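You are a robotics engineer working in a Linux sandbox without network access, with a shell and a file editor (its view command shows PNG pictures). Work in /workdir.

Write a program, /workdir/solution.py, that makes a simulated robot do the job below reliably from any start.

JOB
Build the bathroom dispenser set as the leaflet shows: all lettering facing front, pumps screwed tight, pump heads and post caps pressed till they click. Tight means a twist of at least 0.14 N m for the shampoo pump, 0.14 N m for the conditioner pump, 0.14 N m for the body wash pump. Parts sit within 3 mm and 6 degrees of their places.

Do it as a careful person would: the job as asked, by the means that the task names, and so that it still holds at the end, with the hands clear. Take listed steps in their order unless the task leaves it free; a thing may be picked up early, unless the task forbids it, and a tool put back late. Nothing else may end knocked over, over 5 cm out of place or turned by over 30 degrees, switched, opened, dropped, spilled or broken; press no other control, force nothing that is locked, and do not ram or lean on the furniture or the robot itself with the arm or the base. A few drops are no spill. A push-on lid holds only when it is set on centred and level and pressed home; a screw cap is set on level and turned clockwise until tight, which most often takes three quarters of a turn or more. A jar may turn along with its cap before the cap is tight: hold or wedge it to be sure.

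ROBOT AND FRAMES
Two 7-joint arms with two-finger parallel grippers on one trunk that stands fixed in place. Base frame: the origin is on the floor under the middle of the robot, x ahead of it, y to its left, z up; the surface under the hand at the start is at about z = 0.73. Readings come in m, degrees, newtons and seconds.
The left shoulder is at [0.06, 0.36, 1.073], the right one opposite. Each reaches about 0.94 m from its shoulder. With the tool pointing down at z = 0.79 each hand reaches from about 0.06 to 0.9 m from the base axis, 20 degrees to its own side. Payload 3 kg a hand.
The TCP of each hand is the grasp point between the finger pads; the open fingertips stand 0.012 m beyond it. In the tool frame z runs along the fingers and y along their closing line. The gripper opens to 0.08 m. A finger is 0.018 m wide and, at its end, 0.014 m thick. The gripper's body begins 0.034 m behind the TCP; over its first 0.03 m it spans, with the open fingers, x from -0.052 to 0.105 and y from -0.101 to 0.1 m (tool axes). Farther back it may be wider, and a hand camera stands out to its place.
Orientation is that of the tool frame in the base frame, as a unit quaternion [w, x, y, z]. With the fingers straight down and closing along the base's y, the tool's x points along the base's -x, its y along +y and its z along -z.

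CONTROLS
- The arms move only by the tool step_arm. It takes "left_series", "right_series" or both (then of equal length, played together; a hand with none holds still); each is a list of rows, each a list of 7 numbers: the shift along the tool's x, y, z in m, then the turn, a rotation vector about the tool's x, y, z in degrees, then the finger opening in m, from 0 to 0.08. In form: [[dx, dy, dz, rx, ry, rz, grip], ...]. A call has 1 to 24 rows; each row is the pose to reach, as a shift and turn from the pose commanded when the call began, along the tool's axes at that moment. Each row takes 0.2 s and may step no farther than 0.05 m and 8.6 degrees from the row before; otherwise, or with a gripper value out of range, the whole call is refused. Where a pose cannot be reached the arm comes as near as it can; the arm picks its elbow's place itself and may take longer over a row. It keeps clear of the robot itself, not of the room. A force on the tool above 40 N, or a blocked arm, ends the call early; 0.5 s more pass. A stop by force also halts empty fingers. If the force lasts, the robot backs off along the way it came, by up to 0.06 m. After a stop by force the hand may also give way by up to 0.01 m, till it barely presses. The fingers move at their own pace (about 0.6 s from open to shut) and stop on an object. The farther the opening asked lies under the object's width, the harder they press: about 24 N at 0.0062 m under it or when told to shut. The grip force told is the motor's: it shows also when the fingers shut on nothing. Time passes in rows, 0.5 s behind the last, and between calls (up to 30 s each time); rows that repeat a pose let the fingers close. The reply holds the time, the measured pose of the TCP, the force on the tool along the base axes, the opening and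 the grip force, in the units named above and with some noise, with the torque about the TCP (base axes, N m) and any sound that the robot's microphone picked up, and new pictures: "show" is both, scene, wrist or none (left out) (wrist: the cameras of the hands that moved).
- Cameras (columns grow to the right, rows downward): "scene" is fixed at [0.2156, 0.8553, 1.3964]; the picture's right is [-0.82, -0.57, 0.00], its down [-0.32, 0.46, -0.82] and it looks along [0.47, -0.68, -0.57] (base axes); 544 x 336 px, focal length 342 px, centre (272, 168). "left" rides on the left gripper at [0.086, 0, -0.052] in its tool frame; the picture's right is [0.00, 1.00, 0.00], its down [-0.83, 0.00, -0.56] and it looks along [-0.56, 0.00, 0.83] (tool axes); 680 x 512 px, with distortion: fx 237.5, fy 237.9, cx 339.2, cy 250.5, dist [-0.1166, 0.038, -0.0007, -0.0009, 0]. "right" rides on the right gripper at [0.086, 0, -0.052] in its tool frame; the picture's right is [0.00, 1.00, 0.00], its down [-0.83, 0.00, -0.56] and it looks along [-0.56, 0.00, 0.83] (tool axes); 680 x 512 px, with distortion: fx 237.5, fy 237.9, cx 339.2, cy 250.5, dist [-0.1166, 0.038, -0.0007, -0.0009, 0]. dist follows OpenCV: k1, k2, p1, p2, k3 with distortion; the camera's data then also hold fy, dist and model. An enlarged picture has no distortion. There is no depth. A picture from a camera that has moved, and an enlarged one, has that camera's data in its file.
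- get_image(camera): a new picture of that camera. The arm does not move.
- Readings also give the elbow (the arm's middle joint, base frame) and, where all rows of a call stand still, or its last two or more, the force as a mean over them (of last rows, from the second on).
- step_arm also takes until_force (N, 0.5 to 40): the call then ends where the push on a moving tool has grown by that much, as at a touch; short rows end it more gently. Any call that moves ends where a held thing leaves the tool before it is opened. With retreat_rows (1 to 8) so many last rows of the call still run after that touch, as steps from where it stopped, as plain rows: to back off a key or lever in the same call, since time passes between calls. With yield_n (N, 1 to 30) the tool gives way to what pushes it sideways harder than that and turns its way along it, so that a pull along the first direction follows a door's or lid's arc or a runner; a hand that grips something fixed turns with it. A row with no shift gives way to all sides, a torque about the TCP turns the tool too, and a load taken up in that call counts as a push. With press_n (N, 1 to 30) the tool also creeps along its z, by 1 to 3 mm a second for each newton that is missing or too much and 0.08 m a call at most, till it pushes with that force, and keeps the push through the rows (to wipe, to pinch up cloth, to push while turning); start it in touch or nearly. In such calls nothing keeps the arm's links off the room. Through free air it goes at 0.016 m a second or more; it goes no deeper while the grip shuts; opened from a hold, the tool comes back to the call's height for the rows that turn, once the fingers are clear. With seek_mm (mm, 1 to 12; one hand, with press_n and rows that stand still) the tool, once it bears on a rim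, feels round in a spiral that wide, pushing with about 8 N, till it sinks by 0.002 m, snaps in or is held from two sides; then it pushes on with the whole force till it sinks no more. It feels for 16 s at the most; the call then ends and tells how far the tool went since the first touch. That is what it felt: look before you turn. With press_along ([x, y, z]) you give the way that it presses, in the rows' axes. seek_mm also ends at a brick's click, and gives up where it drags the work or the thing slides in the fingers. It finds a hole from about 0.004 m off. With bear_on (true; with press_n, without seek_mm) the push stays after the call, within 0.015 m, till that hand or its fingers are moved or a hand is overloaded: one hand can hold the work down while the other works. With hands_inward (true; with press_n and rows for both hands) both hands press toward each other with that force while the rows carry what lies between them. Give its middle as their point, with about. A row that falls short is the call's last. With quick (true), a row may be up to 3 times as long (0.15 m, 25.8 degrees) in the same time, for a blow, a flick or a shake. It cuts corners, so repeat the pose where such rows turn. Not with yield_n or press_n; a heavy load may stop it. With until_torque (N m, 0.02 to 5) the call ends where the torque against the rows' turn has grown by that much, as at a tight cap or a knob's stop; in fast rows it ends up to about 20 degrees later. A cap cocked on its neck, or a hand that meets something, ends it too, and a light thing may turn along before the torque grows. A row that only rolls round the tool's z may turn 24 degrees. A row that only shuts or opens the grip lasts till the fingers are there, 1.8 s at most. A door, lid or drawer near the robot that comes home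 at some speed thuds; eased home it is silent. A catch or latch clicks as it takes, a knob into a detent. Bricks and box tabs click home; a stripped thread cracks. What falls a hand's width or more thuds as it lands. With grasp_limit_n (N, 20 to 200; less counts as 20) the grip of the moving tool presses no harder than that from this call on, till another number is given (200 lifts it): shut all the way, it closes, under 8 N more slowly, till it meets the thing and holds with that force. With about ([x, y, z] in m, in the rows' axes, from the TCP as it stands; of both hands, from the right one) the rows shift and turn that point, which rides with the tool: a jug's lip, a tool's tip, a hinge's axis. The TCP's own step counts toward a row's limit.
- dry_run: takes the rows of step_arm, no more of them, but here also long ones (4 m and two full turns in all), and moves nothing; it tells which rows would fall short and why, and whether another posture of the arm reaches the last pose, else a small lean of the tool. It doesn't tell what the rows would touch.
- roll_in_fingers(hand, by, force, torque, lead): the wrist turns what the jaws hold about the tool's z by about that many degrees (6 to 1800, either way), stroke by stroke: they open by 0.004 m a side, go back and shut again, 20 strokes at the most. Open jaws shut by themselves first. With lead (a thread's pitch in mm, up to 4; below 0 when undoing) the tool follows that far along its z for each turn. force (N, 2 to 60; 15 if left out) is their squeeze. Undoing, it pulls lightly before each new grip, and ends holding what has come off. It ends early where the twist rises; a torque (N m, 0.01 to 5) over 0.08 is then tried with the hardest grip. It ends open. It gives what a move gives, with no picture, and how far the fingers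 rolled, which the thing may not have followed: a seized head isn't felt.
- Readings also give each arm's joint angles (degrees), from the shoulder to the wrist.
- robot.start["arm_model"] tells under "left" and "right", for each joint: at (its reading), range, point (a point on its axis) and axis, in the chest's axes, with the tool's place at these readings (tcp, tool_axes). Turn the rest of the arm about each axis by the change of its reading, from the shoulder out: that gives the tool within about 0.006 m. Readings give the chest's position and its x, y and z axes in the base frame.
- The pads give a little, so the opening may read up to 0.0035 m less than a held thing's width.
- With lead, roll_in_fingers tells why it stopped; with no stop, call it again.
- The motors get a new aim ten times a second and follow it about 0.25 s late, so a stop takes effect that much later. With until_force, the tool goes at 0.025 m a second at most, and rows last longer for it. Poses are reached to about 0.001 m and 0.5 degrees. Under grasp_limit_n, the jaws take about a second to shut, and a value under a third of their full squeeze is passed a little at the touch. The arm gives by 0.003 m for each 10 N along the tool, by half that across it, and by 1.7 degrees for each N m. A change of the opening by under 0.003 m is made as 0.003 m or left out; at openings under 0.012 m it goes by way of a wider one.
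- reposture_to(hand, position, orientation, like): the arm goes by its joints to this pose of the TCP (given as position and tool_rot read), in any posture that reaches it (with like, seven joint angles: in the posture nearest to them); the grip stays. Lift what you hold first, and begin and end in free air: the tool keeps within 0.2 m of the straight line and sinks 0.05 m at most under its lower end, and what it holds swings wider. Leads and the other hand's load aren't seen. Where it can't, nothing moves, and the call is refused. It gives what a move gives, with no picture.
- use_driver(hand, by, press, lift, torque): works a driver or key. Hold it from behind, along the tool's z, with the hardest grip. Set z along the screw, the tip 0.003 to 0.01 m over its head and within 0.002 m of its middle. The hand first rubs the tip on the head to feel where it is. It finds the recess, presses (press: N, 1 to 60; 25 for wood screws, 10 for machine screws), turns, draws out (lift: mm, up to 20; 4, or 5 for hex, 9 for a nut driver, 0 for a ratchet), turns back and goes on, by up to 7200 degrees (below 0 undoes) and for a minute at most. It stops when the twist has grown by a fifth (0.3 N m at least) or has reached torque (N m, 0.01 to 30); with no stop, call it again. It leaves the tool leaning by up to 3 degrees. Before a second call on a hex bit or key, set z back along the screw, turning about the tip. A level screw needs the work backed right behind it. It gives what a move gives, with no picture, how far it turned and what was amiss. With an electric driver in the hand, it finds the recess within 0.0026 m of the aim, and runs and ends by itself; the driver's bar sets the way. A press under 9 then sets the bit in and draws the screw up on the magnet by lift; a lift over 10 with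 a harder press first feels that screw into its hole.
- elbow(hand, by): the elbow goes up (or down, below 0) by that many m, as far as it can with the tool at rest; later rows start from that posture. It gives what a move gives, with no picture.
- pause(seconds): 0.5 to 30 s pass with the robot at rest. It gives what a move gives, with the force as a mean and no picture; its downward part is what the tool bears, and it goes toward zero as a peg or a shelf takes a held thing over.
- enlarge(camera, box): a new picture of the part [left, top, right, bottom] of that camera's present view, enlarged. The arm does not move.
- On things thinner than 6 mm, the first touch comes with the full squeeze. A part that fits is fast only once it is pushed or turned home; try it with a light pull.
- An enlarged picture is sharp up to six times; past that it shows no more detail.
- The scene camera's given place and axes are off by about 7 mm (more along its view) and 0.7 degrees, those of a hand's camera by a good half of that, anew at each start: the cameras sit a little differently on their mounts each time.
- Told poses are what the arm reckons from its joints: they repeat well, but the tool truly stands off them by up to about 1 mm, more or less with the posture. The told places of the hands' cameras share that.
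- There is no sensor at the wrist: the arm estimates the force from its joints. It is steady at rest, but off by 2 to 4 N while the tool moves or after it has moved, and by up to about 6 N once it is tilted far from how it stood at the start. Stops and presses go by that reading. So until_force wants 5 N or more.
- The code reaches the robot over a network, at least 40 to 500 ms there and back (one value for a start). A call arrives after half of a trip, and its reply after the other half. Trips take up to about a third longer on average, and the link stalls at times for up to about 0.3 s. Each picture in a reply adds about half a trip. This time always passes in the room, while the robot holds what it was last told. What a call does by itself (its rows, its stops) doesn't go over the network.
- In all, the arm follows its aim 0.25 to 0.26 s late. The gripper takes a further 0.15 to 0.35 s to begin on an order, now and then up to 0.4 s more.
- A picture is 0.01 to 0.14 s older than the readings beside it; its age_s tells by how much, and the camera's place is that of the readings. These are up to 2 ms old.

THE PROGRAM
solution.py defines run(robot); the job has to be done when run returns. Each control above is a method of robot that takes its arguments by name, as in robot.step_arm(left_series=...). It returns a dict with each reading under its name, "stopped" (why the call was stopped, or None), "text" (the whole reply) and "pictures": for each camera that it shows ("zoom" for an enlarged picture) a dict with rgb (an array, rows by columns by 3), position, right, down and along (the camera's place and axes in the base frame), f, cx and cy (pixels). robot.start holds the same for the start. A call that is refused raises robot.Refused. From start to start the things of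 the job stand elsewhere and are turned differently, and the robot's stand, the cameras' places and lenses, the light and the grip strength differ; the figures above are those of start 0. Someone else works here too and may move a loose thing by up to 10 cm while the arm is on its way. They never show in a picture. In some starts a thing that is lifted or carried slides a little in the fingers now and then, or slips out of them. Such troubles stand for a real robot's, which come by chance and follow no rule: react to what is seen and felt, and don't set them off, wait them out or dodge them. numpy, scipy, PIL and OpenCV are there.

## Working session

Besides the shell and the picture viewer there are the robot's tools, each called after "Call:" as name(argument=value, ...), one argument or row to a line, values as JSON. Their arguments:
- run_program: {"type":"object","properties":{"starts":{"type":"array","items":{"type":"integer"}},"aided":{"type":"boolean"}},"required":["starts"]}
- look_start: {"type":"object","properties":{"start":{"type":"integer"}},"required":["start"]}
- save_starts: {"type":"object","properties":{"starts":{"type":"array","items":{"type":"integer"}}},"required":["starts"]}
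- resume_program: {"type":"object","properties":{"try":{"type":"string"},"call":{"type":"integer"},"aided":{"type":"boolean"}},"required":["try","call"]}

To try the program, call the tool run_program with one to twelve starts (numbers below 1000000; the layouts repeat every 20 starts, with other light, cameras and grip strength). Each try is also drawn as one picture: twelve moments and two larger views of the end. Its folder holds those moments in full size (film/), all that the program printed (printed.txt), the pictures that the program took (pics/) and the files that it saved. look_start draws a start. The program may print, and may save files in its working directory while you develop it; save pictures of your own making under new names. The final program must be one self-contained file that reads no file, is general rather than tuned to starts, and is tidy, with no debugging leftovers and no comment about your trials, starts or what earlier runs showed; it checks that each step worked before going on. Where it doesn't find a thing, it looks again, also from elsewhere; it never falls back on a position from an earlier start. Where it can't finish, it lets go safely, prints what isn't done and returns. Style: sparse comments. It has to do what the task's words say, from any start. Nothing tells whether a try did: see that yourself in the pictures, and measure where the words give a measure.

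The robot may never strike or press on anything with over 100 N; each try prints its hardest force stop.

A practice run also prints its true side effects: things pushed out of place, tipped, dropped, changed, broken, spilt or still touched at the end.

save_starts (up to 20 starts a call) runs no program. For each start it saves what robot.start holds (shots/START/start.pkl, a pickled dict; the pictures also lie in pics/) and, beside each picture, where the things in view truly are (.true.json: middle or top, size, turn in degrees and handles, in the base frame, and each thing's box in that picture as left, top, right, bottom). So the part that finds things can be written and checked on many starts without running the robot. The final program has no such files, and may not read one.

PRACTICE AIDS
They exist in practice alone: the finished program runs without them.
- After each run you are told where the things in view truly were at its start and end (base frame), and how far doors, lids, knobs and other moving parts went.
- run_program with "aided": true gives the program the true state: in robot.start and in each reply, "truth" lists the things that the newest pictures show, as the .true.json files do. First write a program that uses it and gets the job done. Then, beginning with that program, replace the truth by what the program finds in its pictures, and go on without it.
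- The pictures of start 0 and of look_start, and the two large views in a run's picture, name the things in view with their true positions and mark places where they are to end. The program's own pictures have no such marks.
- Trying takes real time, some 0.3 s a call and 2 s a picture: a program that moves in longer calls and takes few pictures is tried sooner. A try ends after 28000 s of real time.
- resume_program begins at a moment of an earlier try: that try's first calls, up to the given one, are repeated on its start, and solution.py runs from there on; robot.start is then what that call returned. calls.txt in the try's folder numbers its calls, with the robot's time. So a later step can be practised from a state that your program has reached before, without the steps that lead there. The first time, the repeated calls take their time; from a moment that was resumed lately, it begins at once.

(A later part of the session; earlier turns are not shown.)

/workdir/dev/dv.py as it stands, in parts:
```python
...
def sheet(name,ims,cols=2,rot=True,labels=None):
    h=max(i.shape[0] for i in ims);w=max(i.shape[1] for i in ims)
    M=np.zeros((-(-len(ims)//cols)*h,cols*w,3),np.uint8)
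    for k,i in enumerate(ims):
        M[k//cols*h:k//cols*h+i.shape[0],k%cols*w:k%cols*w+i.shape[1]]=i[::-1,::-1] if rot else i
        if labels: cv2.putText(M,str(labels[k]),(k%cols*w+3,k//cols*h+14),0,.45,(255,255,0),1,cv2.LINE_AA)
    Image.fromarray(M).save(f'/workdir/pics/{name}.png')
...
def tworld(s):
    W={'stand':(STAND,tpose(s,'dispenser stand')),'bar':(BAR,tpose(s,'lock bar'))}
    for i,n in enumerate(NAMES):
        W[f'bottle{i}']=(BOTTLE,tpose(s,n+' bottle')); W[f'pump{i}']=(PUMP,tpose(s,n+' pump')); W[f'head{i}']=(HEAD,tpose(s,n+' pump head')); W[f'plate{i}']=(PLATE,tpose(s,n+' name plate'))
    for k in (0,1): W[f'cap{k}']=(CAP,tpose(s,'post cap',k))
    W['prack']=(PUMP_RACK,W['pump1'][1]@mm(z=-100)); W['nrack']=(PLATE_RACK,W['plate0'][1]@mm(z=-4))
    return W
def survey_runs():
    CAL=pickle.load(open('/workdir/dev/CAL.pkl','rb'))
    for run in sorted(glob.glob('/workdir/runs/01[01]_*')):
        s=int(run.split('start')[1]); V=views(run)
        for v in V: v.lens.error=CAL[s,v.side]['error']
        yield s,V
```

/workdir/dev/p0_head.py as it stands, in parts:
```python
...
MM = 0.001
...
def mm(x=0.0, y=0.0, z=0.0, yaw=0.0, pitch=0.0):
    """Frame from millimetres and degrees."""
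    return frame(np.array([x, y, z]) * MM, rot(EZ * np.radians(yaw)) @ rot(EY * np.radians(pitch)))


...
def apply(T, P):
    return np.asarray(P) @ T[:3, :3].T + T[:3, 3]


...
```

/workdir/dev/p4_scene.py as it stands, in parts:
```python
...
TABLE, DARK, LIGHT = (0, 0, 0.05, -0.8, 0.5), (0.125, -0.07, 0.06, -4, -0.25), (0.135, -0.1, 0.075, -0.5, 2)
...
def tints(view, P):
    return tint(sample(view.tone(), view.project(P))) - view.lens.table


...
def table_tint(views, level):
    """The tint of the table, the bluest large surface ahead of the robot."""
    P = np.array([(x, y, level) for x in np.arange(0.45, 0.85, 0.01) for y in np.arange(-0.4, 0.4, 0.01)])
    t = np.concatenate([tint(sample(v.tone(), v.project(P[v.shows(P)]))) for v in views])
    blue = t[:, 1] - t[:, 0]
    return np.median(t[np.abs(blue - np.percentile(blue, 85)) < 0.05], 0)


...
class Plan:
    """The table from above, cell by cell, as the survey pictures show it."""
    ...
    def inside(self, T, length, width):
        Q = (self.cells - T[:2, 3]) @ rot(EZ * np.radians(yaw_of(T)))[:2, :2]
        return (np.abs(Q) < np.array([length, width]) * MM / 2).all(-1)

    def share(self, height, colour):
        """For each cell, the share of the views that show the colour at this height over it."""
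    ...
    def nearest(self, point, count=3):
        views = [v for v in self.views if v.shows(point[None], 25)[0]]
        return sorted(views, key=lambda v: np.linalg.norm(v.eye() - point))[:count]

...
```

View /workdir/pics/a.png

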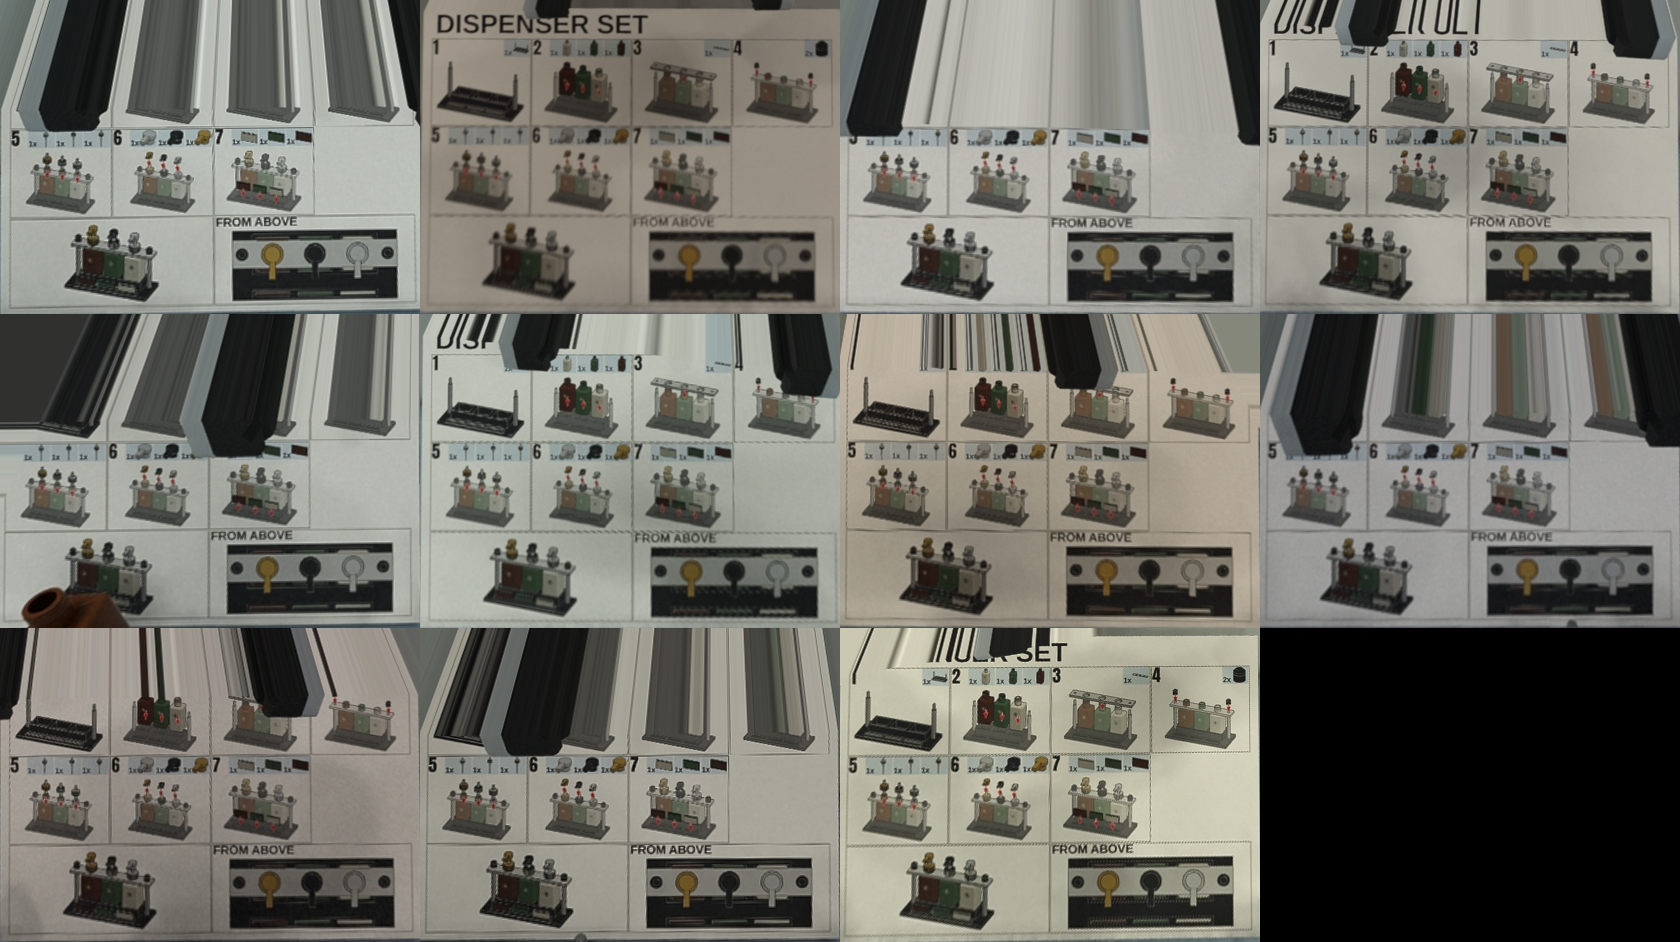

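View /workdir/pics/b.png

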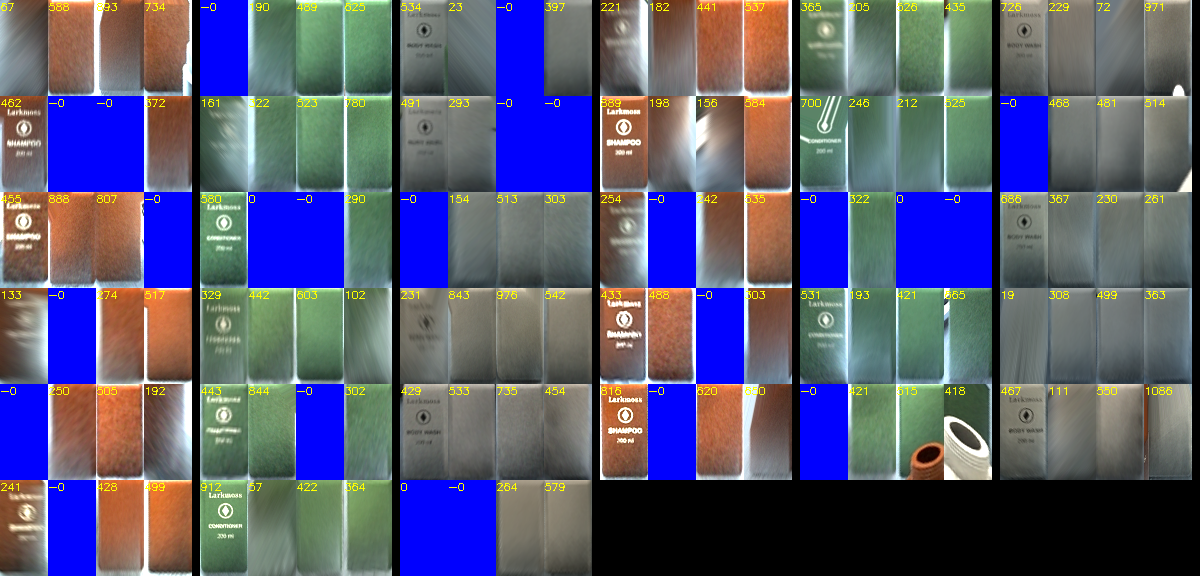

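View /workdir/pics/c.png

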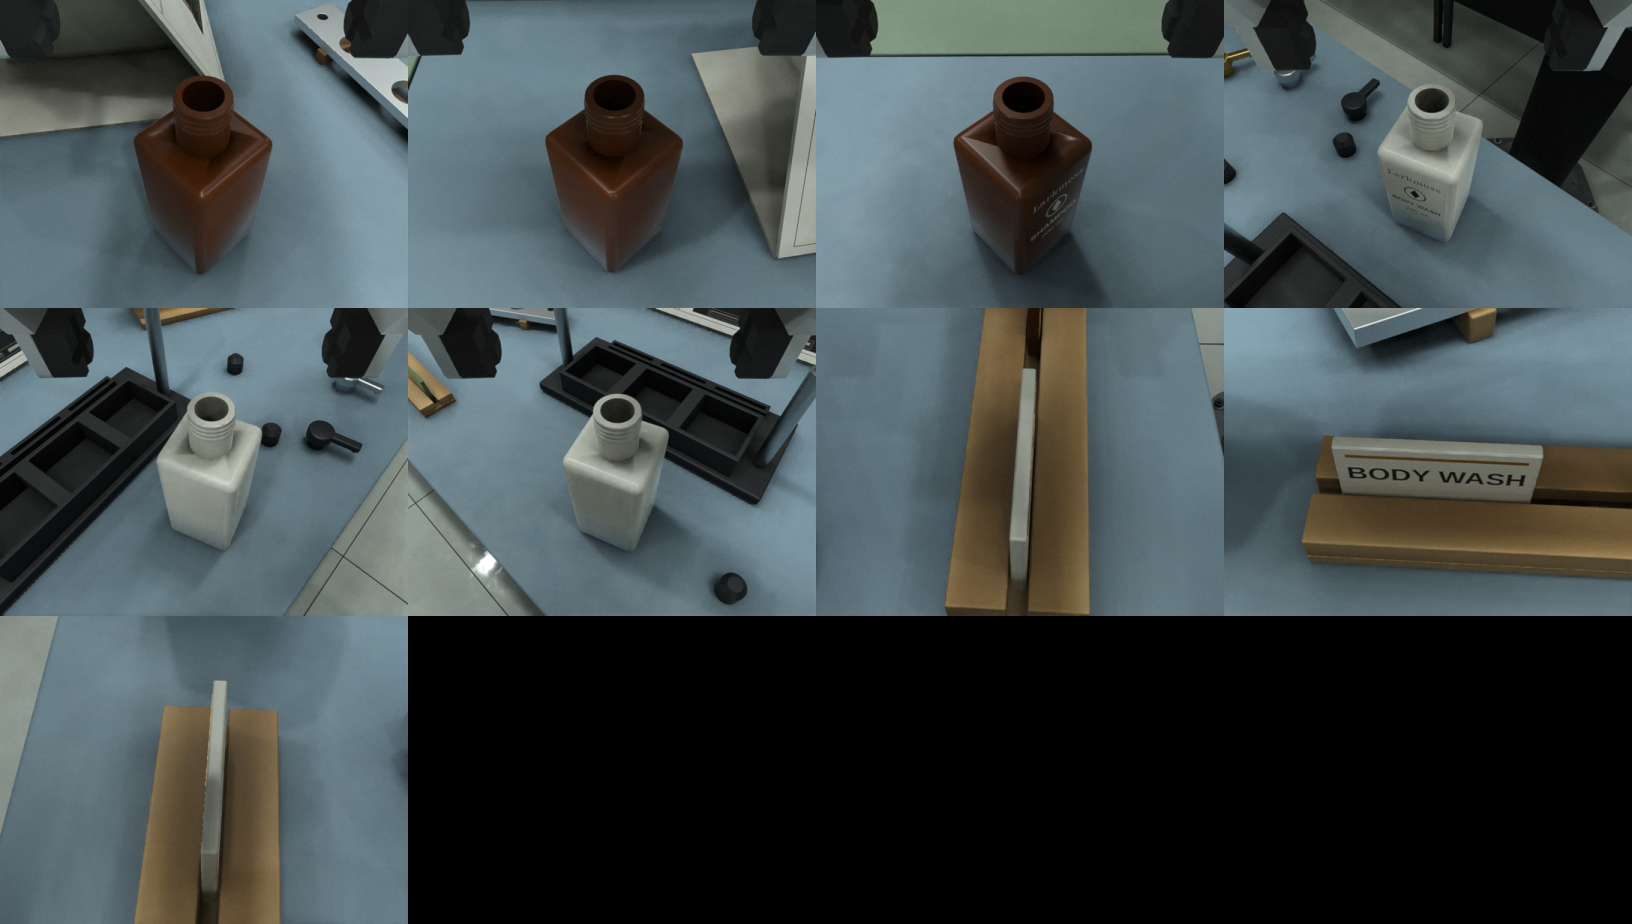

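```bash
cd /workdir/dev; cat > t26.py <<'EOF'
from dv import *
np.set_printoptions(precision=2,suppress=True,linewidth=200)
LEAF=pickle.load(open('LEAF.pkl','rb'))
ims=[]
for s,V in survey_runs():
    vs=[v for v in V if v.tag in('survey','far')]
    for side in('left','right'):
        q=[v for v in vs if v.side==side]; q[0].lens.table=table_tint(q,.73)
    plan=Plan(vs,.7302); W=tworld(s); lf=LEAF[s][0]
    plan.open&=~plan.inside(lf@mm(0,150),432,308)
    for k,(l,w) in dict(prack=(204,70),stand=(254,114),bottle0=(60,60),bottle1=(60,60),bottle2=(60,60),nrack=(244,48),bar=(254,54)).items(): plan.open&=~plan.inside(W[k][1],l,w)
    im=plan.open*(1-plan.share(17,TABLE))**2
    im2=im*(1-plan.share(5,TABLE))**2
    rgb=np.stack([im,im2,plan.open*.3],-1)
    ims.append((rgb*255).astype(np.uint8)[::-1,::-1][:260,40:470])
    out=[]
    for i in range(3):
        T=W[f'head{i}'][1]; P=apply(T,np.array([(x,y,20.4) for x in range(-6,7,2) for y in range(-6,7,2)])*MM)
        t=np.concatenate([tints(v,P) for v in plan.nearest(T[:3,3])]); out.append(np.median(t,0))
    for i in range(3):
        T=W[f'pump{i}'][1]; P=apply(T,np.array([(11*np.cos(a),11*np.sin(a),16) for a in np.arange(0,6.28,.2)])*MM)
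        t=np.concatenate([tints(v,P) for v in plan.nearest(T[:3,3])]); out.append(np.median(t,0))
    print(s,*out)
sheet('a',ims,4,rot=False)
EOF
python3 t26.py
```

```text
10 [ 0.33 -0.79 -0.28] [ 0.12 -0.05 -0.67] [ 0.13 -0.07  0.43] [ 0.34 -0.82 -0.63] [ 0.11 -0.05 -1.12] [ 0.11 -0.1  -0.2 ]
16 [ 0.28 -0.69  0.53] [ 0.13 -0.06 -0.5 ] [ 0.11 -0.06  0.93] [ 0.34 -0.81 -0.31] [ 0.13 -0.07 -0.89] [ 0.11 -0.09  0.06]
0 [ 0.3  -0.7   0.27] [ 0.13 -0.06 -0.71] [ 0.13 -0.07  0.47] [ 0.36 -0.83 -0.8 ] [ 0.13 -0.06 -1.22] [ 0.11 -0.11 -0.24]
1 [ 0.35 -0.82 -0.27] [ 0.13 -0.06 -0.48] [ 0.14 -0.07  0.69] [ 0.33 -0.73 -0.2 ] [ 0.13 -0.06 -0.7 ] [ 0.13 -0.07  0.44]
14 [ 0.34 -0.78 -0.06] [ 0.12 -0.06 -0.69] [ 0.13 -0.07  0.5 ] [ 0.36 -0.84 -0.65] [ 0.12 -0.06 -1.19] [ 0.12 -0.1  -0.11]
15 [ 0.32 -0.76  0.04] [ 0.12 -0.05 -0.66] [ 0.13 -0.07  0.5 ] [ 0.36 -0.83 -0.69] [ 0.12 -0.06 -1.08] [ 0.12 -0.08  0.11]
18 [ 0.29 -0.73  0.19] [ 0.13 -0.06 -0.81] [ 0.12 -0.05  0.59] [ 0.34 -0.81 -0.49] [ 0.12 -0.06 -0.99] [ 0.11 -0.08  0.  ]
3 [ 0.34 -0.77 -0.12] [ 0.13 -0.05 -0.56] [ 0.13 -0.07  0.48] [ 0.36 -0.82 -0.58] [ 0.13 -0.06 -1.03] [ 0.12 -0.1  -0.05]
6 [ 0.26 -0.67  0.53] [ 0.13 -0.06 -0.71] [ 0.11 -0.07  0.63] [ 0.35 -0.8  -0.47] [ 0.13 -0.07 -0.77] [ 0.11 -0.07  0.52]
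8 [ 0.34 -0.8  -0.19] [ 0.13 -0.06 -0.64] [ 0.13 -0.07  0.57] [ 0.35 -0.83 -0.59] [ 0.13 -0.07 -1.16] [ 0.11 -0.11 -0.29]
9 [ 0.34 -0.81 -0.02] [ 0.13 -0.06 -0.55] [ 0.13 -0.04  0.64] [ 0.34 -0.8  -0.34] [ 0.13 -0.07 -0.46] [ 0.13 -0.05  0.63]
```

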